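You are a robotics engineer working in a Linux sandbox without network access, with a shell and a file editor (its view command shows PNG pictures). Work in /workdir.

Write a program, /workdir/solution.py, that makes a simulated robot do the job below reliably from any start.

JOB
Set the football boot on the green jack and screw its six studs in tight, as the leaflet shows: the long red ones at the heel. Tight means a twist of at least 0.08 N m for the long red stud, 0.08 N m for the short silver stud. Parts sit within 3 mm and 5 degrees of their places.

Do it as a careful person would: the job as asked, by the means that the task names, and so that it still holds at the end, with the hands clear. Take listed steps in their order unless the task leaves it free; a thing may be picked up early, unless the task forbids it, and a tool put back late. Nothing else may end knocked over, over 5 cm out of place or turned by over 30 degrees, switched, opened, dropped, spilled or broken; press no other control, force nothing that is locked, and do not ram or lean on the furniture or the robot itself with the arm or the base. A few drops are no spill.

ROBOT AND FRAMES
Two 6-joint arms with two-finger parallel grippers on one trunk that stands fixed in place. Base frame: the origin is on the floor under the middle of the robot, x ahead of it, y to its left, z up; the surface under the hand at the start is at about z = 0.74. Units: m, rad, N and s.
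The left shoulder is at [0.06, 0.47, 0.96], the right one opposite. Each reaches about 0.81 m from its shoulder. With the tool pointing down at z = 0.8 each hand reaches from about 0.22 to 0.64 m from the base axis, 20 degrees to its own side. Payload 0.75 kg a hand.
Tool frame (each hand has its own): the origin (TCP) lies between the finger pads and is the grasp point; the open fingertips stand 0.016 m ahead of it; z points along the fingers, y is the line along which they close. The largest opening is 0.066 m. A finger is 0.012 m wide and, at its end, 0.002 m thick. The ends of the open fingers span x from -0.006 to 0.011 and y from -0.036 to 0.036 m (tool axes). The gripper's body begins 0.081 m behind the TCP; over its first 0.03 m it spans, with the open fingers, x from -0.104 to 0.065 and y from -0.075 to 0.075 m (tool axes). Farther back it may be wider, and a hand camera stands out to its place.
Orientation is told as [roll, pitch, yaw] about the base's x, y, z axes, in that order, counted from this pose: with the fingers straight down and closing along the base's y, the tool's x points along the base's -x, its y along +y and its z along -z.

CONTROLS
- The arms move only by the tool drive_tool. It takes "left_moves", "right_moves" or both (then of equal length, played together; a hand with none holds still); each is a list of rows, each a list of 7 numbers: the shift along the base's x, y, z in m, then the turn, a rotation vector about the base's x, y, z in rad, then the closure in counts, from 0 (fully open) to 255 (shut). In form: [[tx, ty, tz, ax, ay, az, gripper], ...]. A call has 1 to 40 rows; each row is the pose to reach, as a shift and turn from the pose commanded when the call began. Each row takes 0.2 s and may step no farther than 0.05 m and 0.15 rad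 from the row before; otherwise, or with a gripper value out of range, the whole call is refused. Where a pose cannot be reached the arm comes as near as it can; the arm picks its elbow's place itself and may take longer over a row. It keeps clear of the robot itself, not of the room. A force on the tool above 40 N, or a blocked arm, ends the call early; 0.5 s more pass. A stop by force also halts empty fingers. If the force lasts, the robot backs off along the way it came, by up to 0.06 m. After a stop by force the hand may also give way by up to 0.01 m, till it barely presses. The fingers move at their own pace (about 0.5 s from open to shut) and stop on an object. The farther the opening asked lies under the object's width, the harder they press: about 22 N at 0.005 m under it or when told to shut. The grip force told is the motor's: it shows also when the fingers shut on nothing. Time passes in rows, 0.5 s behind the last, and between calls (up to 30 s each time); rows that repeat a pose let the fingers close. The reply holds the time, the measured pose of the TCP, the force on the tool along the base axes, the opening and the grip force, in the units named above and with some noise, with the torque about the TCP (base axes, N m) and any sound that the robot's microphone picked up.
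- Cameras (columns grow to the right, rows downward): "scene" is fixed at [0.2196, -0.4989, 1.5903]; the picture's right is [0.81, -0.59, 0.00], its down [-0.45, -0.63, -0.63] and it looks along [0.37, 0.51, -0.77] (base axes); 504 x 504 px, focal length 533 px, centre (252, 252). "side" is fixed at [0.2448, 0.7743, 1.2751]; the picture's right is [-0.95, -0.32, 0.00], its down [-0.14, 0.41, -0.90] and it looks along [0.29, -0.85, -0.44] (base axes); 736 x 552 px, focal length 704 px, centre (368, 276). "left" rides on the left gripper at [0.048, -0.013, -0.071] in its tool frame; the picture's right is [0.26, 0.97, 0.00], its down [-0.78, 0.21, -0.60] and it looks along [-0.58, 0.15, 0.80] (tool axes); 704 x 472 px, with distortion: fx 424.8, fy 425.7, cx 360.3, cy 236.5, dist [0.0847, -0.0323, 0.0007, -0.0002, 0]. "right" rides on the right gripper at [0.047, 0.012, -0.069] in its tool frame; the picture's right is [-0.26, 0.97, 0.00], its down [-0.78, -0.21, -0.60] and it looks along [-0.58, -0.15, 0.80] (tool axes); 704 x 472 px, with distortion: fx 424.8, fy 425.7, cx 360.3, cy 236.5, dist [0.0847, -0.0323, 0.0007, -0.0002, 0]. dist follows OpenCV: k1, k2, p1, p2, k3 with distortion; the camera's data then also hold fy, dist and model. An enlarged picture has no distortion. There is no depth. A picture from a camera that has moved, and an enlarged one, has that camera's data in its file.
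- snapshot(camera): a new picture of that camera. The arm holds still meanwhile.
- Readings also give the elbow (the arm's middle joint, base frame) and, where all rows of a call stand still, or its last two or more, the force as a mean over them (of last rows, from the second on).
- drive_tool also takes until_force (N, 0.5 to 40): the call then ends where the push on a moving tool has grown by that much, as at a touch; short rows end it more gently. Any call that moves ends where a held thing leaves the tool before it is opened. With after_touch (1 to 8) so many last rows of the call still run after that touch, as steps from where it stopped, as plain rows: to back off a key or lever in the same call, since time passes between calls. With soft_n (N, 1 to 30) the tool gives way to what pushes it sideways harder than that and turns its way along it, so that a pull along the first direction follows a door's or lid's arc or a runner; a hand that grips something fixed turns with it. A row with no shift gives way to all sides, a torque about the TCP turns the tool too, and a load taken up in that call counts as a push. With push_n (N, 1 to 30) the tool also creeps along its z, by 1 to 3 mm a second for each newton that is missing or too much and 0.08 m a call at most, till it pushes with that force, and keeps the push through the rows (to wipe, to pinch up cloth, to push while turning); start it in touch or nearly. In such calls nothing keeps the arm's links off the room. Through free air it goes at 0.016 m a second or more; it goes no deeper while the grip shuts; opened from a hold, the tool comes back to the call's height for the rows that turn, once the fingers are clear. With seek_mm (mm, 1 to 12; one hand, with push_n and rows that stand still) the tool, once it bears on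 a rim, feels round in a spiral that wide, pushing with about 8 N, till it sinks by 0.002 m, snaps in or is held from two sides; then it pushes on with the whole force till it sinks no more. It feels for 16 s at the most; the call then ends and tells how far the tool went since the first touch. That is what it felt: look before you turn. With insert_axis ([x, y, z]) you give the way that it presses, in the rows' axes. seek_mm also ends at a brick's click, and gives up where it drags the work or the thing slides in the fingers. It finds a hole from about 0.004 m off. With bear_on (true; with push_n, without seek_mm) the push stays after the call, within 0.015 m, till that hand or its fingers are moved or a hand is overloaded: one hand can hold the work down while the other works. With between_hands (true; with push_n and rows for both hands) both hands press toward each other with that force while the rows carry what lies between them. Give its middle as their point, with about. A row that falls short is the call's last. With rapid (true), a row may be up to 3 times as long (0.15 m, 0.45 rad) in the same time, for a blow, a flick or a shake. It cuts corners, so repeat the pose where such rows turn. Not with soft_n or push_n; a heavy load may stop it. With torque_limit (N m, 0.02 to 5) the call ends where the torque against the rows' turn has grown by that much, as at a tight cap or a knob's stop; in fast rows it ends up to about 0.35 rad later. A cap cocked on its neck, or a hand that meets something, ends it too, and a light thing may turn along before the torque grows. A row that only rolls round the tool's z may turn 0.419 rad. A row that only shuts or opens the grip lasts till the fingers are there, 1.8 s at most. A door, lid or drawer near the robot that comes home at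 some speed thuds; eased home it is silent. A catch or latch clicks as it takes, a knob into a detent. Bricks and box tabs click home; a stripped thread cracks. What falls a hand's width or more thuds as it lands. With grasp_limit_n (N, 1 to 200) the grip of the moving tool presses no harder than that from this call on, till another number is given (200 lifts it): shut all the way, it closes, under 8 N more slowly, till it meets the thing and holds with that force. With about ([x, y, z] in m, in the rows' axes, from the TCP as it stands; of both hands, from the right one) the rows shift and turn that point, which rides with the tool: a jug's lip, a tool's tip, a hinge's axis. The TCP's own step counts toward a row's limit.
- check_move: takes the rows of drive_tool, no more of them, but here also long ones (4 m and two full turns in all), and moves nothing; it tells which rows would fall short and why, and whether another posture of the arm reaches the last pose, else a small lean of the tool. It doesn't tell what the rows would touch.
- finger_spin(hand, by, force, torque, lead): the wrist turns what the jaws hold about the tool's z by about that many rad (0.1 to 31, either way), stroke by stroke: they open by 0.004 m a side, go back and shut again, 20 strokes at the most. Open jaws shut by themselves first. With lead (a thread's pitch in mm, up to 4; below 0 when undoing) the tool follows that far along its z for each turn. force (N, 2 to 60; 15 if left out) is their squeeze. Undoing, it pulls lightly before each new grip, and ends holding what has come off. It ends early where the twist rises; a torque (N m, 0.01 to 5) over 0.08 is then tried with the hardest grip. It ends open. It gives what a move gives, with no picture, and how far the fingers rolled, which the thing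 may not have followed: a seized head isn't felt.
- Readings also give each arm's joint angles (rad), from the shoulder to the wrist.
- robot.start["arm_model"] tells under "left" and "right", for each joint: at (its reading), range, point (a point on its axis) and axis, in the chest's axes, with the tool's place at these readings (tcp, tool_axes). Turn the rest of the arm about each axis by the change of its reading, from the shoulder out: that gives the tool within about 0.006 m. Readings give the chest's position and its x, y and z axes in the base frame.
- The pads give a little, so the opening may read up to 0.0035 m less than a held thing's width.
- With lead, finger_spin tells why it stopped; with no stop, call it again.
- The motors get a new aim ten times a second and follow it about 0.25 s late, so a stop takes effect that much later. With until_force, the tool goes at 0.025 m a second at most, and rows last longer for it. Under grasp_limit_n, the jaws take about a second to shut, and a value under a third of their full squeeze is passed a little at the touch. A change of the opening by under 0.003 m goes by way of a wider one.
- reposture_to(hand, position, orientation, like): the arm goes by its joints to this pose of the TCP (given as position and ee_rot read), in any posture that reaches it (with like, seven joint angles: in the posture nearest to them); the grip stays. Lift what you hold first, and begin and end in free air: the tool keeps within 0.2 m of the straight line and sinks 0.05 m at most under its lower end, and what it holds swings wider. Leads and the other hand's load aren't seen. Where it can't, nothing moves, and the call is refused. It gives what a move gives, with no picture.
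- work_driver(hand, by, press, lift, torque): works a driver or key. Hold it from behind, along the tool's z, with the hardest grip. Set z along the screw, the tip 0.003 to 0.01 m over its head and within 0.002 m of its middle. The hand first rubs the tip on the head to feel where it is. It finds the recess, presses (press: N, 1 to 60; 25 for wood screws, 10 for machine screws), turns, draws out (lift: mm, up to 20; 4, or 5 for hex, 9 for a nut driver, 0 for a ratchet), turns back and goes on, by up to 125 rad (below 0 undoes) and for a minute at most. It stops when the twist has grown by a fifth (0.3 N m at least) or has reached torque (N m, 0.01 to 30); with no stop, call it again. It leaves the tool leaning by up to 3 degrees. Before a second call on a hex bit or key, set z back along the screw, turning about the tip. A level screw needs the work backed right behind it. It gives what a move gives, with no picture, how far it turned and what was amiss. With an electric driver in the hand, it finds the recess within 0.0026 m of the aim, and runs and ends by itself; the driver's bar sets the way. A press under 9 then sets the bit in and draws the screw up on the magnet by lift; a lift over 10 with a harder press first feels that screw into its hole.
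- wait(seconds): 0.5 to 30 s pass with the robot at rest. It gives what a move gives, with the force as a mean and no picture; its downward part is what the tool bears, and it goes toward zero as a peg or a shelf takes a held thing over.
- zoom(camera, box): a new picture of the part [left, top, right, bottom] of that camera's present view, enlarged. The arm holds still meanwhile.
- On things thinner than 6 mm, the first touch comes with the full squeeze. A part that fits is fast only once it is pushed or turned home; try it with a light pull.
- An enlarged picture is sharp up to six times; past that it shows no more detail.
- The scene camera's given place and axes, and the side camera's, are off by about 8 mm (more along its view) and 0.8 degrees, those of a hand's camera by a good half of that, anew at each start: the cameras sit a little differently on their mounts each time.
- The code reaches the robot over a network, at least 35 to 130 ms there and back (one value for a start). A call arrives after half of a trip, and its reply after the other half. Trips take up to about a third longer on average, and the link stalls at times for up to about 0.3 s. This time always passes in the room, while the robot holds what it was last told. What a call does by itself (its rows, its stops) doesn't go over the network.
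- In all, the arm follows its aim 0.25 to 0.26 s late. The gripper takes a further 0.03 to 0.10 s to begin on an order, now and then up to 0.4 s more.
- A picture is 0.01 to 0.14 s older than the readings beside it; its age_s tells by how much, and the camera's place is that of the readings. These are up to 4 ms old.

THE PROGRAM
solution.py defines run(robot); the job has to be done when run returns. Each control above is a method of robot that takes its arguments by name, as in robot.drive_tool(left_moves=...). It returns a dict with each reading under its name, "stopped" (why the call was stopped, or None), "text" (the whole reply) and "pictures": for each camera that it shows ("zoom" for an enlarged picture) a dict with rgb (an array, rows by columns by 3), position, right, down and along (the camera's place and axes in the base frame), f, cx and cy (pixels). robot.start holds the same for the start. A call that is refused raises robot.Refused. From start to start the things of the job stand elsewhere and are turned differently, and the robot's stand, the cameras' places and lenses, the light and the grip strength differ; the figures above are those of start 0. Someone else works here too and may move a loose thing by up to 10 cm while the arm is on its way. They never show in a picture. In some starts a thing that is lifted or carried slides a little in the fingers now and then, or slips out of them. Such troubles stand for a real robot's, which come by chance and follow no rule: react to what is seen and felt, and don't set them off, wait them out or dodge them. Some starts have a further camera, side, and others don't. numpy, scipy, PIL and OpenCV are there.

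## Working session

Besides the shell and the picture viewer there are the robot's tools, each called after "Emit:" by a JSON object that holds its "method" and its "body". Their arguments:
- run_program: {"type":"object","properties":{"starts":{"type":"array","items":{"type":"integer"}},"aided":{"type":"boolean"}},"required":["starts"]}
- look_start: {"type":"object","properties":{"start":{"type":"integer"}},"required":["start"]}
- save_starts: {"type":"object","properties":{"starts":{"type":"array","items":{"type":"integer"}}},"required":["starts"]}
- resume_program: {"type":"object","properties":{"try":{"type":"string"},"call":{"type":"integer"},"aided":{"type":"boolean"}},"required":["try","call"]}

Start 0 reads:
time: 0.0
left_position: [0.3441, 0.0766, 1.0034]
left_ee_rot: [0.012, 0.011, -0.007]
left_ft_force: [0.5, -0.4, -0.4]
left_moment: [-0.01, -0.03, -0.02]
left_finger_gap: 0.066
left_grasp_force: 0.1
left_joint angles: [0.944, 0.468, 0.0, 1.094, 0.002, 1.595, 0.937]
left_elbow: [0.1701, 0.3169, 1.2009]
right_position: [0.3507, -0.2254, 1.026]
right_ee_rot: [-0.009, 0.012, 0.003]
right_ft_force: [-0.8, 0.4, -0.2]
right_moment: [0.0, 0.04, 0.02]
right_finger_gap: 0.066
right_grasp_force: 0.2
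right_joint angles: [0.698, 0.082, 0.0, 1.583, 0.002, 1.491, 0.695]
right_elbow: [0.124, -0.4159, 1.2538]
chest position: [-0.0001, 0.0002, 0.9602]
chest axes: [[1.0, 0.0, 0.0], [0.0, 1.0, 0.0], [0.0, 0.0, 1.0]]
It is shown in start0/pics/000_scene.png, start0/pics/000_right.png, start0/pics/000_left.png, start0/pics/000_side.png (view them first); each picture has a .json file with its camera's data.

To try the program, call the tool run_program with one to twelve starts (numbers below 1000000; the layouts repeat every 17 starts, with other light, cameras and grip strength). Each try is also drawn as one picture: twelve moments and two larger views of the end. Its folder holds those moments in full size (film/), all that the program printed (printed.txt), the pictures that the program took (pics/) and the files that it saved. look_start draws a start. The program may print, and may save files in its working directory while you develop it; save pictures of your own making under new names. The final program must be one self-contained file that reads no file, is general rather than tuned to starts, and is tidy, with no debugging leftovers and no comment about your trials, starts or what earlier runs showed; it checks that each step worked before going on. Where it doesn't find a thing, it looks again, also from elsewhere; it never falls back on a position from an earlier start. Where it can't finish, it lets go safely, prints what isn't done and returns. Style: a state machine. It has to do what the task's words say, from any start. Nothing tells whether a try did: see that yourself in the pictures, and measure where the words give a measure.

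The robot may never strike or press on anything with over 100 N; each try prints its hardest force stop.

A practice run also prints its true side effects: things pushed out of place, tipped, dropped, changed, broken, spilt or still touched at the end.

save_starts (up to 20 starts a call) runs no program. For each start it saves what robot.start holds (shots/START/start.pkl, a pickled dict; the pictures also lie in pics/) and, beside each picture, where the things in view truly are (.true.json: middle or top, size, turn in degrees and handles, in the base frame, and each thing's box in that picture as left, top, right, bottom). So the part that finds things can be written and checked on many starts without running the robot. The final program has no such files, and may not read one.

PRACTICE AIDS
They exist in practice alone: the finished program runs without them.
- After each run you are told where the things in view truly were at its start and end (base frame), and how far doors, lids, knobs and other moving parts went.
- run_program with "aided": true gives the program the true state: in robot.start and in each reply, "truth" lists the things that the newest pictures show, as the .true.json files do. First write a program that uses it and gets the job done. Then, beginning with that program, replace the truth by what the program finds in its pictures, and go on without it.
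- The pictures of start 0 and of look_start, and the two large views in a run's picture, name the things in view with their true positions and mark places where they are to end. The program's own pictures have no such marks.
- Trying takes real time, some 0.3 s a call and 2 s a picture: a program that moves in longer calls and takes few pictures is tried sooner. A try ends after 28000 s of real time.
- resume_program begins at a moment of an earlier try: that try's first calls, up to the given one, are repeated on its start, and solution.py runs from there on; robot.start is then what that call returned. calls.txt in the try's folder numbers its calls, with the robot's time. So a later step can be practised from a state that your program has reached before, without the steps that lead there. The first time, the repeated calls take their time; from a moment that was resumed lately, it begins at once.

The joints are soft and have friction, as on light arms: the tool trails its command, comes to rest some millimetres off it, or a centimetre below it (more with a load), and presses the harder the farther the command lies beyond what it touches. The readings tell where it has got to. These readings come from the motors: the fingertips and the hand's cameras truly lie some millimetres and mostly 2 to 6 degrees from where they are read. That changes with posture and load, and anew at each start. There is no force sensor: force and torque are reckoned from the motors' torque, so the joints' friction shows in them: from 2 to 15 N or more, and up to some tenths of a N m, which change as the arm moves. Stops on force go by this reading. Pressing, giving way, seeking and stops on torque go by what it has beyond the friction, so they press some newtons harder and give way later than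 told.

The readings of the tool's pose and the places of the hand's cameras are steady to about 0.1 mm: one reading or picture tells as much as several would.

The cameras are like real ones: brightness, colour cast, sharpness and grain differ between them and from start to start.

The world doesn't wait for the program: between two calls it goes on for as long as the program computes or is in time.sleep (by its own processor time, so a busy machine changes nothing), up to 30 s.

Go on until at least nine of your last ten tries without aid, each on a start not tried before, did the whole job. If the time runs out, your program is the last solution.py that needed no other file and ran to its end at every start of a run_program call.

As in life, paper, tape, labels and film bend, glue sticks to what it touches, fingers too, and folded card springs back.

```bash
cd /workdir; ls -laR . | head -60; cat start0/pics/*.json; nproc; free -g; python3 -c "import numpy, scipy, cv2, PIL; print(numpy.__version__, scipy.__version__, cv2.__version__, PIL.__version__)"; pip list 2>/dev/null | head -80
```

```text
.:
total 16
drwxr-xr-x  4 agent agent 4096 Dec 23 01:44 .
drwxr-xr-x 22 root  root  4096 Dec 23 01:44 ..
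drwxr-xr-x  2 agent agent 4096 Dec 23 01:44 pics
drwxr-xr-x  3 agent agent 4096 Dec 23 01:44 start0

./pics:
total 8
drwxr-xr-x 2 agent agent 4096 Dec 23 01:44 .
drwxr-xr-x 4 agent agent 4096 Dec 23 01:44 ..

./start0:
total 12
drwxr-xr-x 3 agent agent 4096 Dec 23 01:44 .
drwxr-xr-x 4 agent agent 4096 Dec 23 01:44 ..
drwxr-xr-x 2 agent agent 4096 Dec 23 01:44 pics

./start0/pics:
total 1524
drwxr-xr-x 2 agent agent   4096 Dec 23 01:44 .
drwxr-xr-x 3 agent agent   4096 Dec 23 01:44 ..
-rw-r--r-- 1 agent agent    274 Jan  1  1970 000_left.json
-rw-r--r-- 1 agent agent 322632 Jan  1  1970 000_left.png
-rw-r--r-- 1 agent agent    280 Jan  1  1970 000_right.json
-rw-r--r-- 1 agent agent 354404 Jan  1  1970 000_right.png
-rw-r--r-- 1 agent agent    197 Jan  1  1970 000_scene.json
-rw-r--r-- 1 agent agent 414013 Jan  1  1970 000_scene.png
-rw-r--r-- 1 agent agent    199 Jan  1  1970 000_side.json
-rw-r--r-- 1 agent agent 435797 Jan  1  1970 000_side.png
{"position": [0.2958, 0.063, 1.0741], "right": [-0.2503, 0.968, 0.0143], "down": [0.7824, 0.1936, 0.592], "along": [0.5703, 0.1594, -0.8058], "f": 424.8, "cx": 360.3, "cy": 236.5, "fy": 425.7, "dist": [0.0847, -0.0323, 0.0007, -0.0002, 0], "model": "radial", "age_s": 0.051}{"position": [0.3052, -0.2121, 1.0947], "right": [0.2523, 0.9676, -0.0099], "down": [0.7829, -0.1981, 0.5898], "along": [0.5687, -0.1565, -0.8075], "f": 424.8, "cx": 360.3, "cy": 236.5, "fy": 425.7, "dist": [0.0847, -0.0323, 0.0007, -0.0002, 0], "model": "radial", "age_s": 0.032}{"position": [0.2196, -0.4989, 1.5903], "right": [0.81, -0.5865, 0.0], "down": [-0.4535, -0.6263, -0.6341], "along": [0.3719, 0.5136, -0.7733], "f": 532.6, "cx": 252.0, "cy": 252.0, "age_s": 0.115}{"position": [0.2448, 0.7743, 1.2751], "right": [-0.9459, -0.3245, 0.0], "down": [-0.1418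, 0.4134, -0.8994], "along": [0.2919, -0.8507, -0.4371], "f": 703.5, "cx": 368.0, "cy": 276.0, "age_s": 0.097}2
               total        used        free      shared  buff/cache   available
Mem:               3           0           3           0           0           3
Swap:              0           0           0
2.3.5 1.16.1 4.12.0 12.3.0
```

View /workdir/start0/pics/000_scene.png

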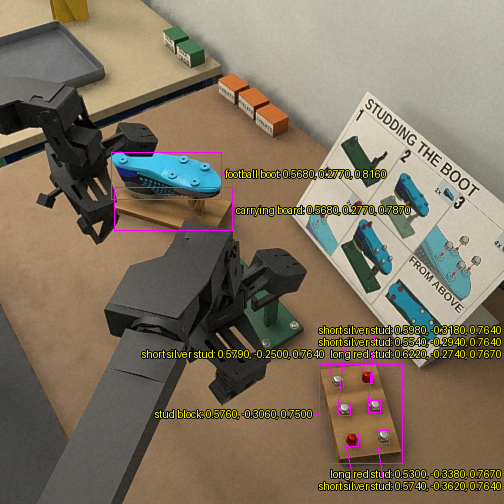

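View /workdir/start0/pics/000_right.png

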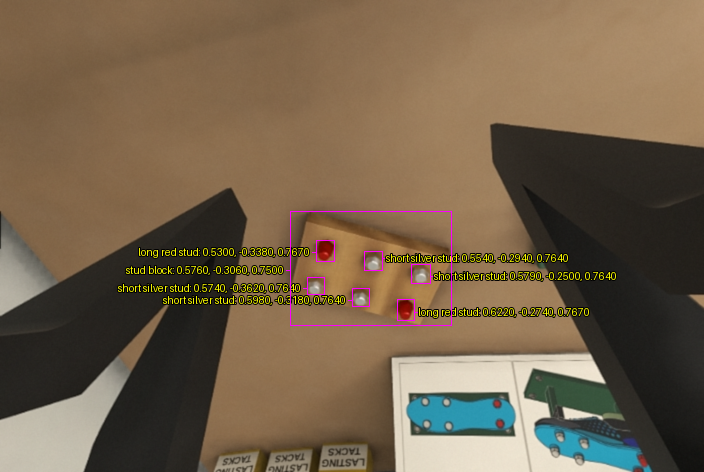

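View /workdir/start0/pics/000_left.png

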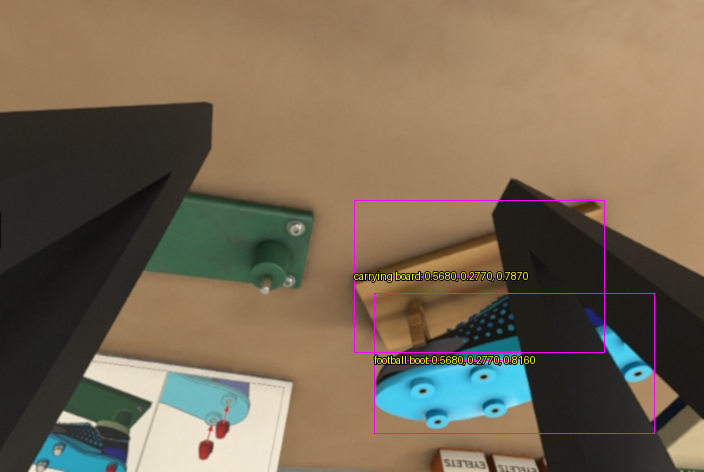

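View /workdir/start0/pics/000_side.png

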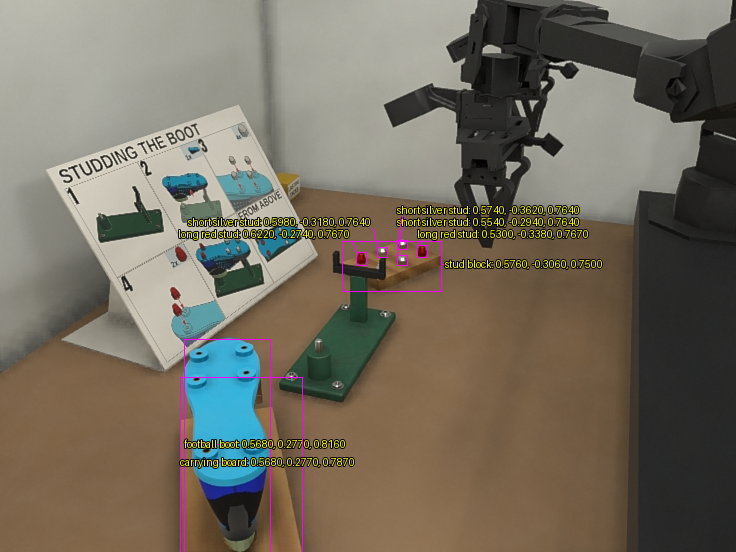

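Emit:
{"method": "save_starts", "body": {"starts": [0,1,2,3,4,5,6,7,8,9,10,11,12,13,14,15,16]}}

```text
shots/0: start.pkl, pics/000_scene.true.json, pics/000_right.true.json, pics/000_left.true.json, pics/000_side.true.json
shots/1: start.pkl, pics/000_scene.true.json, pics/000_right.true.json, pics/000_left.true.json, pics/000_side.true.json
shots/2: start.pkl, pics/000_scene.true.json, pics/000_right.true.json, pics/000_left.true.json, pics/000_side.true.json
shots/3: start.pkl, pics/000_scene.true.json, pics/000_right.true.json, pics/000_left.true.json, pics/000_side.true.json
shots/4: start.pkl, pics/000_scene.true.json, pics/000_right.true.json, pics/000_left.true.json, pics/000_side.true.json
shots/5: start.pkl, pics/000_scene.true.json, pics/000_right.true.json, pics/000_left.true.json, pics/000_side.true.json
shots/6: start.pkl, pics/000_scene.true.json, pics/000_right.true.json, pics/000_left.true.json, pics/000_side.true.json
shots/7: start.pkl, pics/000_scene.true.json, pics/000_right.true.json, pics/000_left.true.json, pics/000_side.true.json
shots/8: start.pkl, pics/000_scene.true.json, pics/000_right.true.json, pics/000_left.true.json, pics/000_side.true.json
shots/9: start.pkl, pics/000_scene.true.json, pics/000_right.true.json, pics/000_left.true.json, pics/000_side.true.json
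shots/10: start.pkl, pics/000_scene.true.json, pics/000_right.true.json, pics/000_left.true.json, pics/000_side.true.json
shots/11: start.pkl, pics/000_scene.true.json, pics/000_right.true.json, pics/000_left.true.json, pics/000_side.true.json
shots/12: start.pkl, pics/000_scene.true.json, pics/000_right.true.json, pics/000_left.true.json, pics/000_side.true.json
shots/13: start.pkl, pics/000_scene.true.json, pics/000_right.true.json, pics/000_left.true.json, pics/000_side.true.json
shots/14: start.pkl, pics/000_scene.true.json, pics/000_right.true.json, pics/000_left.true.json, pics/000_side.true.json
shots/15: start.pkl, pics/000_scene.true.json, pics/000_right.true.json, pics/000_left.true.json, pics/000_side.true.json
shots/16: start.pkl, pics/000_scene.true.json, pics/000_right.true.json, pics/000_left.true.json, pics/000_side.true.json
```

Emit:
{"method": "look_start", "body": {"start": 1}}

```text
time: 0.0
left_position: [0.2764, 0.0815, 1.0639]
left_ee_rot: [0.014, 0.01, -0.005]
left_ft_force: [-0.1, 0.1, 0.6]
left_moment: [0.0, 0.01, -0.03]
left_finger_gap: 0.066
left_grasp_force: 0.0
left_joint angles: [1.061, 0.318, 0.0, 1.129, 0.003, 1.712, 1.056]
left_elbow: [0.1331, 0.3391, 1.226]
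right_position: [0.2961, -0.1937, 1.1127]
right_ee_rot: [-0.01, 0.005, 0.002]
right_ft_force: [-0.2, -0.4, -0.2]
right_moment: [0.0, 0.01, -0.02]
right_finger_gap: 0.066
right_grasp_force: 0.1
right_joint angles: [0.864, 0.038, 0.0, 1.349, -0.002, 1.766, 0.862]
right_elbow: [0.106, -0.4159, 1.2581]
chest position: [0.0, -0.0, 0.9599]
chest axes: [[1.0, 0.0, 0.0], [0.0, 1.0, 0.0], [0.0, 0.0, 1.0]]
pictures: runs/002_start1/pics/000_scene.png, runs/002_start1/pics/000_right.png, runs/002_start1/pics/000_left.png, runs/002_start1/pics/000_side.png
```

```bash
cd /workdir; cat shots/0/pics/000_scene.true.json; echo; cat shots/0/pics/000_left.true.json; echo; python3 -c "
import pickle, numpy as np
d=pickle.load(open('shots/0/start.pkl','rb'))
for k,v in d.items():
    if k=='pictures':
        for c,p in v.items():
            print(c,{kk:(vv if kk!='rgb' else vv.shape) for kk,vv in p.items()})
    else: print(repr(k),v)
"; ls shots/0/pics
```

```text
{"time_s": 0.0, "things": [{"name": "football boot", "centre": [0.568, 0.277, 0.816], "size": [0.079, 0.245, 0.108], "yaw": -147.0, "tilt": 0, "foot_top_z": [0.762, 0.87], "box": [111, 152, 221, 199]}, {"name": "long red stud", "centre": [0.53, -0.338, 0.767], "size": [0.016, 0.018, 0.022], "yaw": -119.0, "tilt": 0, "foot_top_z": [0.755, 0.778], "box": [345, 433, 358, 446]}, {"name": "long red stud", "centre": [0.622, -0.274, 0.767], "size": [0.016, 0.018, 0.022], "yaw": -119.0, "tilt": 0, "foot_top_z": [0.755, 0.778], "box": [361, 371, 372, 383]}, {"name": "short silver stud", "centre": [0.579, -0.25, 0.764], "size": [0.016, 0.018, 0.017], "yaw": -119.0, "tilt": 0, "foot_top_z": [0.755, 0.773], "box": [331, 375, 343, 387]}, {"name": "short silver stud", "centre": [0.554, -0.294, 0.764], "size": [0.016, 0.018, 0.017], "yaw":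 -119.0, "tilt": 0, "foot_top_z": [0.755, 0.773], "box": [338, 403, 350, 415]}, {"name": "short silver stud", "centre": [0.598, -0.318, 0.764], "size": [0.016, 0.018, 0.017], "yaw": -119.0, "tilt": 0, "foot_top_z": [0.755, 0.773], "box": [368, 400, 380, 412]}, {"name": "short silver stud", "centre": [0.574, -0.362, 0.764], "size": [0.016, 0.018, 0.017], "yaw": -119.0, "tilt": 0, "foot_top_z": [0.755, 0.773], "box": [377, 430, 389, 443]}, {"name": "stud block", "centre": [0.576, -0.306, 0.75], "size": [0.15, 0.096, 0.02], "yaw": -119.0, "tilt": 0, "foot_top_z": [0.74, 0.76], "box": [319, 364, 402, 463]}, {"name": "carrying board", "centre": [0.568, 0.277, 0.787], "size": [0.11, 0.24, 0.094], "yaw": -147.0, "tilt": 0, "foot_top_z": [0.74, 0.834], "box": [114, 187, 232, 230]}]}
{"time_s": 0.0, "things": [{"name": "football boot", "centre": [0.568, 0.277, 0.816], "size": [0.079, 0.245, 0.108], "yaw": -147.0, "tilt": 0, "foot_top_z": [0.762, 0.87], "box": [374, 293, 654, 433]}, {"name": "long red stud", "centre": [0.53, -0.338, 0.767], "size": [0.016, 0.018, 0.022], "yaw": -119.0, "tilt": 0, "foot_top_z": [0.755, 0.778]}, {"name": "long red stud", "centre": [0.622, -0.274, 0.767], "size": [0.016, 0.018, 0.022], "yaw": -119.0, "tilt": 0, "foot_top_z": [0.755, 0.778]}, {"name": "short silver stud", "centre": [0.579, -0.25, 0.764], "size": [0.016, 0.018, 0.017], "yaw": -119.0, "tilt": 0, "foot_top_z": [0.755, 0.773]}, {"name": "short silver stud", "centre": [0.554, -0.294, 0.764], "size": [0.016, 0.018, 0.017], "yaw": -119.0, "tilt": 0, "foot_top_z": [0.755, 0.773]}, {"name": "short silver stud", "centre": [0.598, -0.318, 0.764], "size": [0.016, 0.018, 0.017], "yaw": -119.0, "tilt": 0, "foot_top_z": [0.755, 0.773]}, {"name": "short silver stud", "centre": [0.574, -0.362, 0.764],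 "size": [0.016, 0.018, 0.017], "yaw": -119.0, "tilt": 0, "foot_top_z": [0.755, 0.773]}, {"name": "stud block", "centre": [0.576, -0.306, 0.75], "size": [0.15, 0.096, 0.02], "yaw": -119.0, "tilt": 0, "foot_top_z": [0.74, 0.76]}, {"name": "carrying board", "centre": [0.568, 0.277, 0.787], "size": [0.11, 0.24, 0.094], "yaw": -147.0, "tilt": 0, "foot_top_z": [0.74, 0.834], "box": [354, 200, 604, 352]}]}
'stopped' None
'text' time: 0.0
left_position: [0.3441, 0.0766, 1.0034]
left_ee_rot: [0.012, 0.011, -0.007]
left_ft_force: [0.5, -0.4, -0.4]
left_moment: [-0.01, -0.03, -0.02]
left_finger_gap: 0.066
left_grasp_force: 0.1
left_joint angles: [0.944, 0.468, 0.0, 1.094, 0.002, 1.595, 0.937]
left_elbow: [0.1701, 0.3169, 1.2009]
right_position: [0.3507, -0.2254, 1.026]
right_ee_rot: [-0.009, 0.012, 0.003]
right_ft_force: [-0.8, 0.4, -0.2]
right_moment: [0.0, 0.04, 0.02]
right_finger_gap: 0.066
right_grasp_force: 0.2
right_joint angles: [0.698, 0.082, 0.0, 1.583, 0.002, 1.491, 0.695]
right_elbow: [0.124, -0.4159, 1.2538]
chest position: [-0.0001, 0.0002, 0.9602]
chest axes: [[1.0, 0.0, 0.0], [0.0, 1.0, 0.0], [0.0, 0.0, 1.0]]
'time' 0.0
'left_position' [0.3441, 0.0766, 1.0034]
'left_ee_rot' [0.012, 0.011, -0.007]
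'left_ft_force' [0.5, -0.4, -0.4]
'left_moment' [-0.01, -0.03, -0.02]
'left_finger_gap' 0.066
'left_grasp_force' 0.1
'left_joint angles' [0.944, 0.468, 0.0, 1.094, 0.002, 1.595, 0.937]
'left_elbow' [0.1701, 0.3169, 1.2009]
'right_position' [0.3507, -0.2254, 1.026]
'right_ee_rot' [-0.009, 0.012, 0.003]
'right_ft_force' [-0.8, 0.4, -0.2]
'right_moment' [0.0, 0.04, 0.02]
'right_finger_gap' 0.066
'right_grasp_force' 0.2
'right_joint angles' [0.698, 0.082, 0.0, 1.583, 0.002, 1.491, 0.695]
'right_elbow' [0.124, -0.4159, 1.2538]
'chest position' [-0.0001, 0.0002, 0.9602]
'chest axes' [[1.0, 0.0, 0.0], [0.0, 1.0, 0.0], [0.0, 0.0, 1.0]]
scene {'position': array([ 0.2196, -0.4989,  1.5903]), 'right': array([ 0.81  , -0.5865,  0.    ]), 'down': array([-0.4535, -0.6263, -0.6341]), 'along': array([ 0.3719,  0.5136, -0.7733]), 'f': 532.6, 'cx': 252.0, 'cy': 252.0, 'age_s': 0.115, 'rgb': (504, 504, 3)}
right {'position': array([ 0.3052, -0.2121,  1.0947]), 'right': array([ 0.2523,  0.9676, -0.0099]), 'down': array([ 0.7829, -0.1981,  0.5898]), 'along': array([ 0.5687, -0.1565, -0.8075]), 'f': 424.8, 'cx': 360.3, 'cy': 236.5, 'fy': 425.7, 'dist': array([ 0.0847, -0.0323,  0.0007, -0.0002,  0.    ]), 'model': 'radial', 'age_s': 0.032, 'rgb': (472, 704, 3)}
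left {'position': array([0.2958, 0.063 , 1.0741]), 'right': array([-0.2503,  0.968 ,  0.0143]), 'down': array([0.7824, 0.1936, 0.592 ]), 'along': array([ 0.5703,  0.1594, -0.8058]), 'f': 424.8, 'cx': 360.3, 'cy': 236.5, 'fy': 425.7, 'dist': array([ 0.0847, -0.0323,  0.0007, -0.0002,  0.    ]), 'model': 'radial', 'age_s': 0.051, 'rgb': (472, 704, 3)}
side {'position': array([0.2448, 0.7743, 1.2751]), 'right': array([-0.9459, -0.3245,  0.    ]), 'down': array([-0.1418,  0.4134, -0.8994]), 'along': array([ 0.2919, -0.8507, -0.4371]), 'f': 703.5, 'cx': 368.0, 'cy': 276.0, 'age_s': 0.097, 'rgb': (552, 736, 3)}
'arm_model' {'left': {'at': [0.94492, 0.46792, 0.0, 1.09502, 0.00192, 1.59488, 0.93759], 'range': [[-3.05433, 3.05433], [-1.81514, 1.22173], [0.0, 0.0], [0.03491, 3.10669], [-3.05433, 3.05433], [-1.8326, 2.19911], [-3.05433, 3.05433]], 'point': [[0.06, 0.47, -0.048], [0.06, 0.47, 0.0], [0.06, 0.47, 0.0], [0.1704, 0.3173, 0.2409], [0.2876, 0.1552, 0.2425], [0.3461, 0.0741, 0.2433], [0.345, 0.0754, 0.1385]], 'axis': [[0.0, 0.0, -1.0], [0.8105, 0.5858, 0.0], [0.0, 0.0, 0.0], [0.8105, 0.5858, 0.0], [-0.5858, 0.8104, -0.0079], [0.8105, 0.5858, -0.0019], [0.0111, -0.0121, 0.9999]], 'slides': [False, False, False, False, False, False, False], 'tcp': [0.344, 0.0766, 0.0435], 'tool_axes': [[-0.9999, 0.0064, 0.0104], [0.0065, 0.9999, 0.012], [-0.0103, 0.0121, -0.9999]]}, 'right': {'at': [0.69813, 0.08273, 0.0, 1.58284, 0.00192, 1.49086, 0.69394], 'range': [[-3.05433, 3.05433], [-1.81514, 1.22173], [0.0, 0.0], [0.03491, 3.10669], [-3.05433, 3.05433], [-1.8326, 2.19911], [-3.05433, 3.05433]], 'point': [[0.06, -0.47, -0.0481], [0.06, -0.47, 0.0], [0.06, -0.47, 0.0], [0.1244, -0.4159, 0.2941], [0.277, -0.2879, 0.2752], [0.3532, -0.2239, 0.2657], [0.3519, -0.2248, 0.161]], 'axis': [[0.0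, 0.0, 1.0], [-0.6428, 0.766, 0.0], [0.0, 0.0, 0.0], [-0.6428, 0.766, 0.0], [0.7626, 0.6399, -0.0945], [-0.6427, 0.7661, 0.002], [-0.0126, -0.008, -0.9999]], 'slides': [False, False, False, False, False, False, False], 'tcp': [0.3508, -0.2255, 0.066], 'tool_axes': [[-0.9999, -0.0032, 0.0118], [-0.0033, 1.0, -0.0079], [-0.0118, -0.008, -0.9999]]}}
000_left.json
000_left.png
000_left.true.json
000_right.json
000_right.png
000_right.true.json
000_scene.json
000_scene.png
000_scene.true.json
000_side.json
000_side.png
000_side.true.json
```

```bash
cd /workdir; mkdir -p tmp; python3 -c "
import pickle, numpy as np, cv2
ims=[]
for s in range(17):
    d=pickle.load(open(f'shots/{s}/start.pkl','rb'))
    im=d['pictures']['scene']['rgb'].copy()
    cv2.putText(im,str(s),(10,30),0,1,(255,255,0),2)
    ims.append(im)
    print(s, list(d['pictures']), d['pictures']['scene']['position'], d['pictures']['scene']['along'], d['pictures']['scene']['f'], d['pictures'].get('side',{}).get('position'), d['left_position'], d['right_position'])
ims.append(ims[0]*0)
for j in range(2):
    m=np.vstack([np.hstack(ims[j*9+i*3:j*9+i*3+3]) for i in range(3)])
    cv2.imwrite(f'tmp/m{j}.png',m[...,::-1])
"
```

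```text
0 ['scene', 'right', 'left', 'side'] [ 0.2196 -0.4989  1.5903] [ 0.3719  0.5136 -0.7733] 532.6 [0.2448 0.7743 1.2751] [0.3441, 0.0766, 1.0034] [0.3507, -0.2254, 1.026]
1 ['scene', 'right', 'left', 'side'] [0.1287 0.6591 1.4438] [ 0.4739 -0.6559 -0.5875] 692.4 [0.6018 0.0071 1.8097] [0.2764, 0.0815, 1.0639] [0.2961, -0.1937, 1.1127]
2 ['scene', 'right', 'left', 'side'] [ 0.6305 -0.5504  1.5743] [-0.2405  0.5589 -0.7936] 507.4 [ 0.2833 -0.0532  1.7625] [0.3504, 0.0336, 1.0029] [0.4323, -0.3287, 1.0272]
3 ['scene', 'right', 'left', 'side'] [ 0.8106 -0.4449  1.5473] [-0.4488  0.487  -0.7492] 464.2 [0.197  0.2183 1.7416] [0.3495, 0.0405, 1.0031] [0.3499, -0.2287, 1.0861]
4 ['scene', 'right', 'left', 'side'] [0.0556 0.3527 1.6997] [ 0.3728 -0.3915 -0.8413] 467.4 [ 0.5109 -0.328   1.8277] [0.3511, 0.0224, 1.0029] [0.3711, -0.2459, 1.0765]
5 ['scene', 'right', 'left', 'side'] [ 0.4095 -0.4987  1.6937] [ 0.1285  0.5193 -0.8449] 461.2 [0.2249 0.1759 1.8308] [0.336, 0.1074, 1.0496] [0.3579, -0.2146, 1.0679]
6 ['scene', 'right', 'left', 'side'] [0.4079 0.6918 1.4008] [ 0.0052 -0.7904 -0.6126] 571.2 [0.1994 0.0468 1.7386] [0.3511, 0.0284, 1.0026] [0.3454, -0.2991, 1.0837]
7 ['scene', 'right', 'left', 'side'] [0.2481 0.8325 1.0944] [ 0.2812 -0.9437 -0.1741] 690.6 [ 0.1355 -0.0243  1.7613] [0.2795, 0.0703, 1.045] [0.3187, -0.2699, 1.1119]
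8 ['scene', 'right', 'left', 'side'] [ 0.705  -0.4213  1.6193] [-0.3408  0.4451 -0.8281] 507.6 [0.1729 0.1534 1.7434] [0.3493, 0.0451, 1.0034] [0.2876, -0.2065, 1.1318]
9 ['scene', 'right', 'left', 'side'] [ 0.3266 -0.4769  1.6447] [ 0.2397  0.4747 -0.8469] 474.6 [0.4227 0.1599 1.806 ] [0.35, 0.0408, 1.0286] [0.3879, -0.3299, 1.1056]
10 ['scene', 'right', 'left', 'side'] [0.4244 0.6987 1.52  ] [ 0.083  -0.6839 -0.7248] 573.5 [0.3308 0.1254 1.7772] [0.2663, 0.1129, 1.0749] [0.2943, -0.1956, 1.1171]
11 ['scene', 'right', 'left', 'side'] [ 0.7486 -0.5175  1.6037] [-0.3176  0.4916 -0.8108] 502.4 [0.2525 0.0184 1.7926] [0.3452, 0.0718, 1.004] [0.3077, -0.283, 1.0914]
12 ['scene', 'right', 'left', 'side'] [ 0.2091 -0.0103  1.8006] [ 0.2142 -0.034  -0.9762] 548.5 [ 0.7011 -0.2703  2.1339] [0.2879, 0.0188, 1.0464] [0.3541, -0.3142, 1.0775]
13 ['scene', 'right', 'left', 'side'] [0.0593 0.679  1.405 ] [ 0.5727 -0.6284 -0.5264] 692.4 [ 0.7551 -0.0775  1.8165] [0.2854, 0.0435, 1.0747] [0.3487, -0.2301, 1.0891]
14 ['scene', 'right', 'left', 'side'] [ 0.3161 -0.5554  1.5789] [ 0.216   0.6297 -0.7462] 502.2 [2.5660e-01 1.5000e-03 1.8265e+00] [0.3372, 0.1023, 1.0042] [0.3446, -0.2358, 1.0405]
15 ['scene', 'right', 'left', 'side'] [0.0026 0.6563 1.2795] [ 0.6518 -0.6618 -0.3703] 654.6 [0.232  0.2051 1.7877] [0.2849, 0.0457, 1.0748] [0.379, -0.297, 1.0823]
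16 ['scene', 'right', 'left', 'side'] [ 0.2831 -0.4688  1.6453] [ 0.2927  0.4296 -0.8543] 487.9 [ 0.1202 -0.1109  2.098 ] [0.2806, 0.0671, 1.0444] [0.365, -0.308, 1.0353]
```

View /workdir/tmp/m0.png

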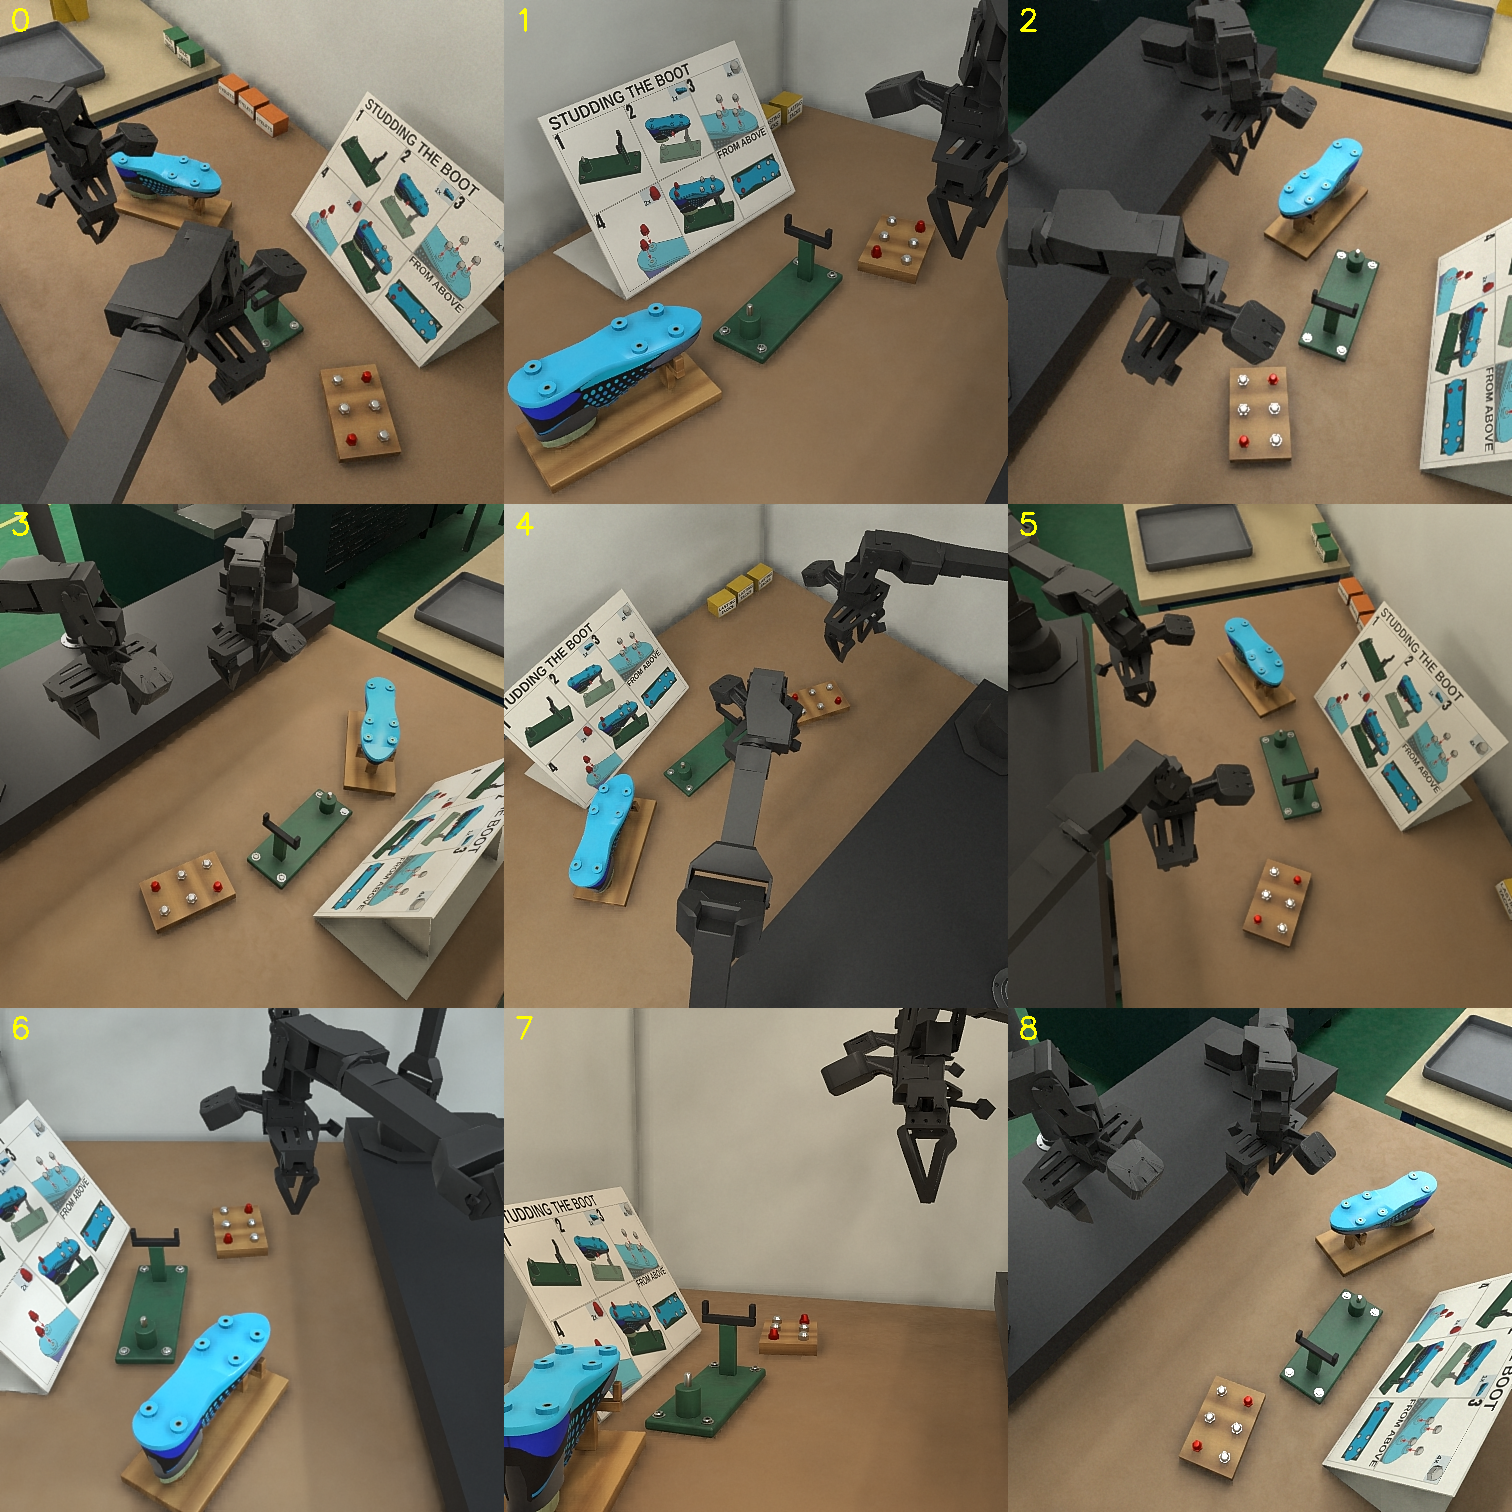

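View /workdir/tmp/m1.png

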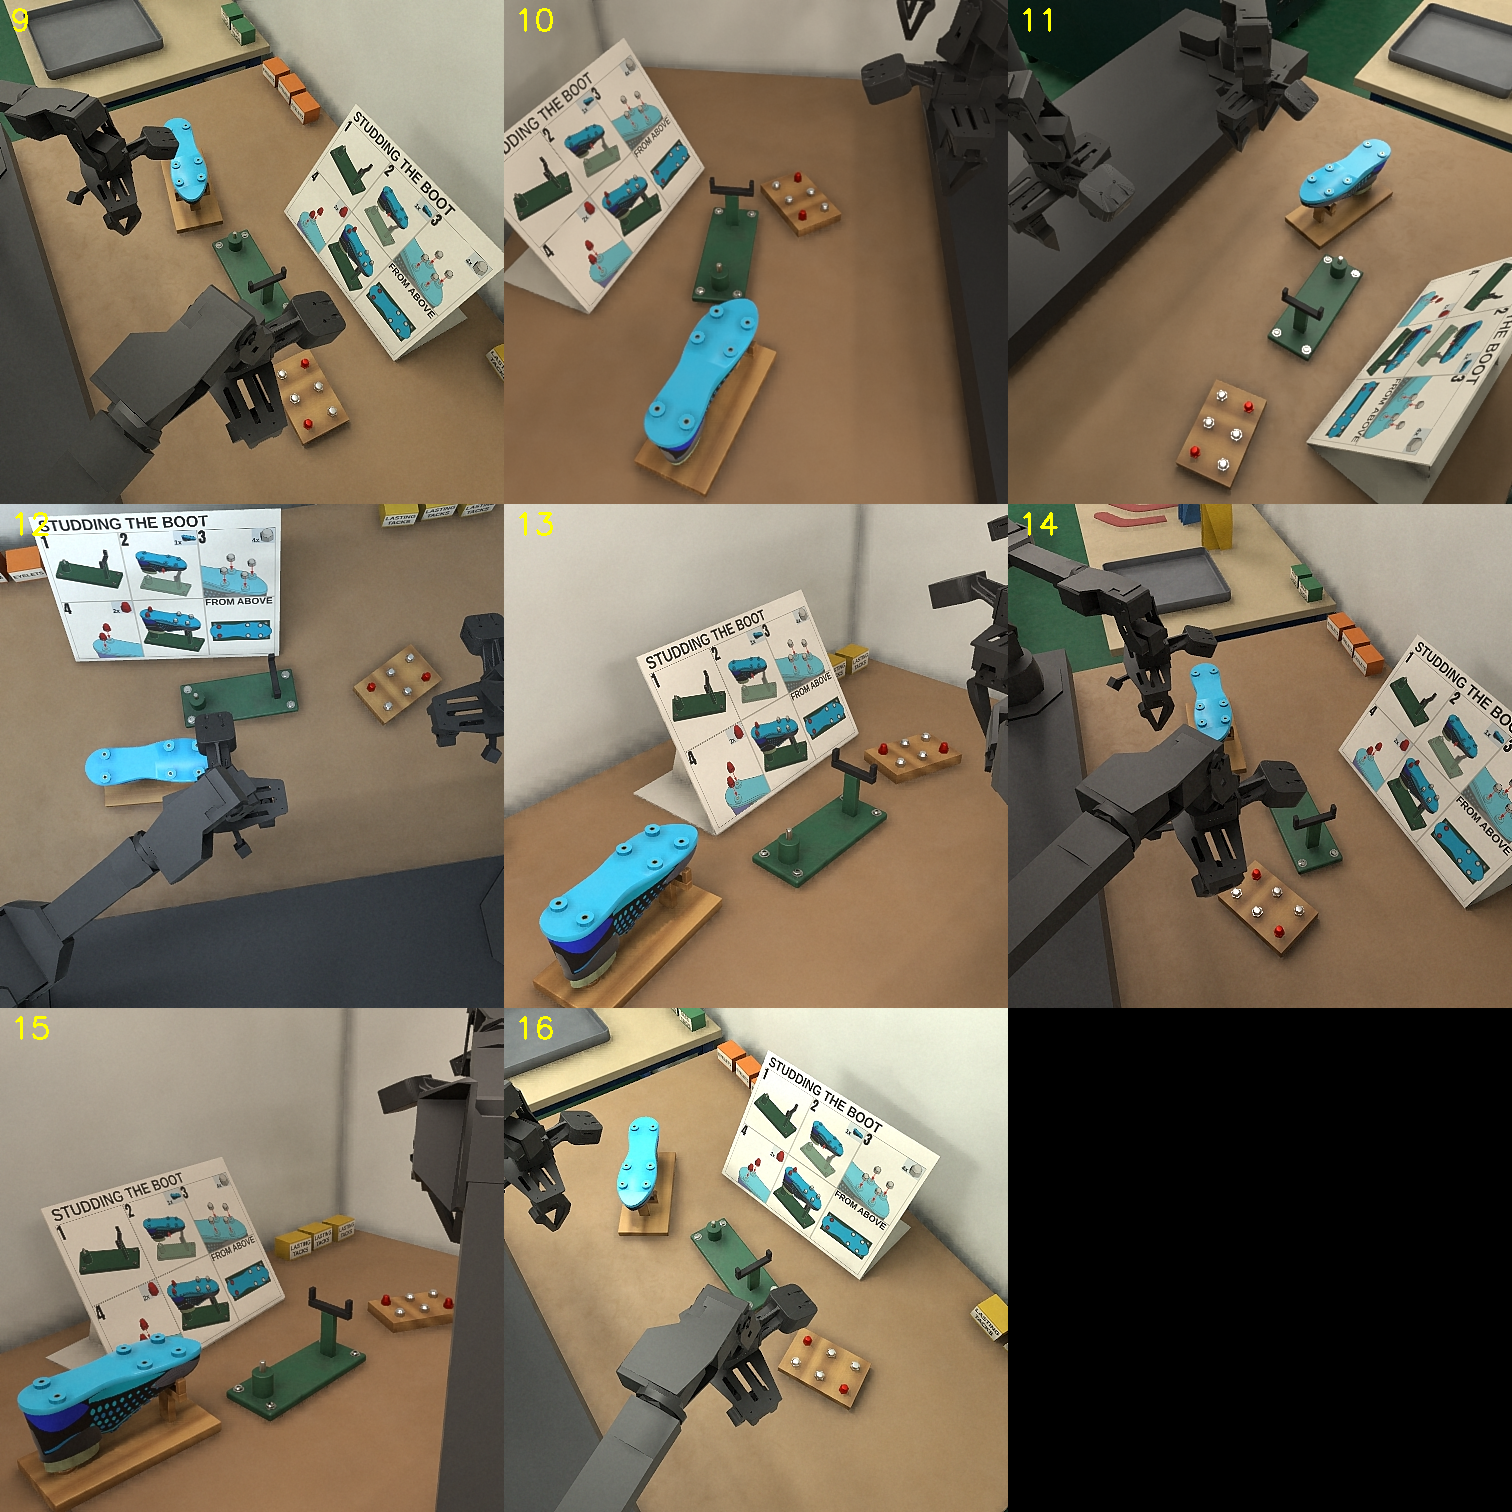

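```bash
cd /workdir; python3 -c "
import json
for s in range(17):
    t=json.load(open(f'shots/{s}/pics/000_scene.true.json'))['things']
    print(s)
    for x in t:
        if 'stud' in x['name'] and 'block' not in x['name']: print('     ',x['name'][:9],x['centre'],x['yaw'],end='')
        else: print('\n  ',x['name'],x['centre'],x['size'],x['yaw'],x['foot_top_z'],end='')
    print()
"
```

```text
0

   football boot [0.568, 0.277, 0.816] [0.079, 0.245, 0.108] -147.0 [0.762, 0.87]      long red  [0.53, -0.338, 0.767] -119.0      long red  [0.622, -0.274, 0.767] -119.0      short sil [0.579, -0.25, 0.764] -119.0      short sil [0.554, -0.294, 0.764] -119.0      short sil [0.598, -0.318, 0.764] -119.0      short sil [0.574, -0.362, 0.764] -119.0
   stud block [0.576, -0.306, 0.75] [0.15, 0.096, 0.02] -119.0 [0.74, 0.76]
   carrying board [0.568, 0.277, 0.787] [0.11, 0.24, 0.094] -147.0 [0.74, 0.834]
1

   football boot [0.615, 0.272, 0.816] [0.079, 0.245, 0.108] 162.0 [0.762, 0.87]      long red  [0.462, -0.308, 0.767] -79.0      long red  [0.491, -0.2, 0.767] -79.0      short sil [0.442, -0.21, 0.764] -79.0      short sil [0.452, -0.259, 0.764] -79.0      short sil [0.501, -0.249, 0.764] -79.0      short sil [0.511, -0.298, 0.764] -79.0
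   stud block [0.477, -0.254, 0.75] [0.15, 0.096, 0.02] -79.0 [0.74, 0.76]
2

   football boot [0.444, 0.176, 0.816] [0.079, 0.245, 0.108] 165.0 [0.762, 0.87]      long red  [0.5, -0.333, 0.767] -65.0      long red  [0.503, -0.221, 0.767] -65.0      short sil [0.458, -0.242, 0.764] -65.0      short sil [0.479, -0.288, 0.764] -65.0      short sil [0.524, -0.267, 0.764] -65.0      short sil [0.545, -0.312, 0.764] -65.0
   stud block [0.501, -0.277, 0.75] [0.15, 0.096, 0.02] -65.0 [0.74, 0.76]
   carrying board [0.445, 0.176, 0.787] [0.11, 0.24, 0.094] 165.0 [0.74, 0.834]
3

   football boot [0.534, 0.265, 0.816] [0.079, 0.245, 0.108] -147.0 [0.762, 0.87]      long red  [0.44, -0.292, 0.767] -111.0      long red  [0.522, -0.216, 0.767] -111.0      short sil [0.475, -0.198, 0.764] -111.0      short sil [0.458, -0.245, 0.764] -111.0      short sil [0.504, -0.263, 0.764] -111.0      short sil [0.487, -0.31, 0.764] -111.0
   stud block [0.481, -0.254, 0.75] [0.15, 0.096, 0.02] -111.0 [0.74, 0.76]
   carrying board [0.534, 0.265, 0.787] [0.11, 0.24, 0.094] -147.0 [0.74, 0.834]
4

   football boot [0.538, 0.283, 0.816] [0.079, 0.245, 0.108] -146.0 [0.762, 0.87]      long red  [0.427, -0.353, 0.767] -116.0      long red  [0.516, -0.285, 0.767] -116.0      short sil [0.471, -0.263, 0.764] -116.0      short sil [0.449, -0.308, 0.764] -116.0      short sil [0.494, -0.33, 0.764] -116.0      short sil [0.472, -0.375, 0.764] -116.0
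   stud block [0.472, -0.319, 0.75] [0.15, 0.096, 0.02] -116.0 [0.74, 0.76]
   carrying board [0.538, 0.283, 0.787] [0.11, 0.24, 0.094] -146.0 [0.74, 0.834]
5

   football boot [0.602, 0.336, 0.816] [0.079, 0.245, 0.108] -164.0 [0.762, 0.87]      long red  [0.455, -0.283, 0.767] -124.0      long red  [0.552, -0.228, 0.767] -124.0      short sil [0.511, -0.2, 0.764] -124.0      short sil [0.483, -0.242, 0.764] -124.0      short sil [0.525, -0.269, 0.764] -124.0      short sil [0.497, -0.311, 0.764] -124.0
   stud block [0.504, -0.255, 0.75] [0.15, 0.096, 0.02] -124.0 [0.74, 0.76]
6

   football boot [0.453, 0.211, 0.816] [0.079, 0.245, 0.108] 150.0 [0.762, 0.87]      long red  [0.406, -0.302, 0.767] -83.0      long red  [0.444, -0.197, 0.767] -83.0      short sil [0.395, -0.203, 0.764] -83.0      short sil [0.4, -0.253, 0.764] -83.0      short sil [0.45, -0.247, 0.764] -83.0      short sil [0.456, -0.297, 0.764] -83.0
   carrying board [0.453, 0.211, 0.787] [0.11, 0.24, 0.094] 150.0 [0.74, 0.834]
   stud block [0.425, -0.25, 0.75] [0.15, 0.096, 0.02] -83.0 [0.74, 0.76]
7

   football boot [0.612, 0.259, 0.816] [0.079, 0.245, 0.108] -167.0 [0.762, 0.87]      long red  [0.511, -0.374, 0.767] -78.0      long red  [0.54, -0.266, 0.767] -78.0      short sil [0.491, -0.276, 0.764] -78.0      short sil [0.501, -0.325, 0.764] -78.0      short sil [0.55, -0.315, 0.764] -78.0      short sil [0.56, -0.364, 0.764] -78.0
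   stud block [0.526, -0.32, 0.75] [0.15, 0.096, 0.02] -78.0 [0.74, 0.76]
8

   football boot [0.497, 0.253, 0.816] [0.079, 0.245, 0.108] 156.0 [0.762, 0.87]      long red  [0.481, -0.32, 0.767] -75.0      long red  [0.503, -0.21, 0.767] -75.0      short sil [0.455, -0.223, 0.764] -75.0      short sil [0.468, -0.271, 0.764] -75.0      short sil [0.516, -0.258, 0.764] -75.0      short sil [0.529, -0.307, 0.764] -75.0
   carrying board [0.497, 0.253, 0.787] [0.11, 0.24, 0.094] 156.0 [0.74, 0.834]
   stud block [0.492, -0.265, 0.75] [0.15, 0.096, 0.02] -75.0 [0.74, 0.76]
9

   football boot [0.533, 0.267, 0.816] [0.079, 0.245, 0.108] 169.0 [0.762, 0.87]      long red  [0.512, -0.346, 0.767] -90.0      long red  [0.563, -0.246, 0.767] -90.0      short sil [0.513, -0.246, 0.764] -90.0      short sil [0.512, -0.296, 0.764] -90.0      short sil [0.562, -0.296, 0.764] -90.0      short sil [0.562, -0.346, 0.764] -90.0
   stud block [0.537, -0.296, 0.75] [0.15, 0.096, 0.02] -90.0 [0.74, 0.76]
   carrying board [0.533, 0.267, 0.787] [0.11, 0.24, 0.094] 169.0 [0.74, 0.834]
10

   football boot [0.539, 0.284, 0.816] [0.079, 0.245, 0.108] 162.0 [0.762, 0.87]      long red  [0.446, -0.225, 0.767] -55.0      long red  [0.43, -0.114, 0.767] -55.0      short sil [0.389, -0.143, 0.764] -55.0      short sil [0.418, -0.184, 0.764] -55.0      short sil [0.458, -0.155, 0.764] -55.0      short sil [0.487, -0.196, 0.764] -55.0
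   stud block [0.438, -0.17, 0.75] [0.15, 0.096, 0.02] -55.0 [0.74, 0.76]
11

   football boot [0.478, 0.232, 0.816] [0.079, 0.245, 0.108] 164.0 [0.762, 0.87]      long red  [0.533, -0.376, 0.767] -80.0      long red  [0.565, -0.269, 0.767] -80.0      short sil [0.516, -0.278, 0.764] -80.0      short sil [0.524, -0.327, 0.764] -80.0      short sil [0.574, -0.318, 0.764] -80.0      short sil [0.583, -0.367, 0.764] -80.0
   carrying board [0.478, 0.231, 0.787] [0.11, 0.24, 0.094] 164.0 [0.74, 0.834]
   stud block [0.549, -0.322, 0.75] [0.15, 0.096, 0.02] -80.0 [0.74, 0.76]
12

   football boot [0.428, 0.145, 0.816] [0.079, 0.245, 0.108] 176.0 [0.762, 0.87]      long red  [0.539, -0.395, 0.767] -61.0      long red  [0.535, -0.283, 0.767] -61.0      short sil [0.491, -0.307, 0.764] -61.0      short sil [0.515, -0.351, 0.764] -61.0      short sil [0.559, -0.327, 0.764] -61.0      short sil [0.583, -0.371, 0.764] -61.0
   carrying board [0.429, 0.145, 0.787] [0.11, 0.24, 0.094] 176.0 [0.74, 0.834]
   stud block [0.537, -0.339, 0.75] [0.15, 0.096, 0.02] -61.0 [0.74, 0.76]
13

   football boot [0.604, 0.317, 0.816] [0.079, 0.245, 0.108] -170.0 [0.762, 0.87]      long red  [0.543, -0.358, 0.767] -109.0      long red  [0.623, -0.28, 0.767] -109.0      short sil [0.576, -0.264, 0.764] -109.0      short sil [0.56, -0.311, 0.764] -109.0      short sil [0.607, -0.327, 0.764] -109.0      short sil [0.591, -0.374, 0.764] -109.0
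   stud block [0.583, -0.319, 0.75] [0.15, 0.096, 0.02] -109.0 [0.74, 0.76]
14

   football boot [0.464, 0.262, 0.816] [0.079, 0.245, 0.108] 172.0 [0.762, 0.87]      long red  [0.44, -0.232, 0.767] -62.0      long red  [0.439, -0.12, 0.767] -62.0      short sil [0.394, -0.143, 0.764] -62.0      short sil [0.417, -0.187, 0.764] -62.0      short sil [0.462, -0.164, 0.764] -62.0      short sil [0.485, -0.209, 0.764] -62.0
   stud block [0.44, -0.176, 0.75] [0.15, 0.096, 0.02] -62.0 [0.74, 0.76]
   carrying board [0.464, 0.262, 0.787] [0.11, 0.24, 0.094] 172.0 [0.74, 0.834]
15

   football boot [0.615, 0.268, 0.816] [0.079, 0.245, 0.108] 175.0 [0.762, 0.87]      long red  [0.5, -0.368, 0.767] -118.0      long red  [0.591, -0.302, 0.767] -118.0      short sil [0.547, -0.279, 0.764] -118.0      short sil [0.524, -0.323, 0.764] -118.0      short sil [0.568, -0.347, 0.764] -118.0      short sil [0.545, -0.391, 0.764] -118.0
   stud block [0.546, -0.335, 0.75] [0.15, 0.096, 0.02] -118.0 [0.74, 0.76]
16

   football boot [0.499, 0.256, 0.816] [0.079, 0.245, 0.108] 146.0 [0.762, 0.87]      long red  [0.576, -0.362, 0.767] -64.0      long red  [0.577, -0.251, 0.767] -64.0      short sil [0.532, -0.272, 0.764] -64.0      short sil [0.554, -0.317, 0.764] -64.0      short sil [0.599, -0.296, 0.764] -64.0      short sil [0.621, -0.341, 0.764] -64.0
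   stud block [0.577, -0.306, 0.75] [0.15, 0.096, 0.02] -64.0 [0.74, 0.76]
   carrying board [0.499, 0.256, 0.787] [0.11, 0.24, 0.094] 146.0 [0.74, 0.834]
```

```bash
cd /workdir; cat > solution.py <<'EOF'
import numpy as np, cv2, pickle
def run(robot):
    for nm,cam,box in [('leaf','scene',[25,30,305,310]),('jack','scene',[190,200,360,370]),('boot','scene',[0,280,224,504]),('studs','scene',[345,200,435,290]),('heel','scene',[10,380,120,490]),('pin','scene',[205,285,289,369]),('fork','scene',[262,200,346,284]),('l2','scene',[110,60,270,220])]:
        r=robot.zoom(camera=cam,box=box)
        print(r['text'])
        p=r['pictures']['zoom']
        print({k:(v if k!='rgb' else v.shape) for k,v in p.items()})
    print([k for k in r])
    print(dir(robot))
    print(robot.start.get('truth'))
EOF
```

```text
(no output)
```

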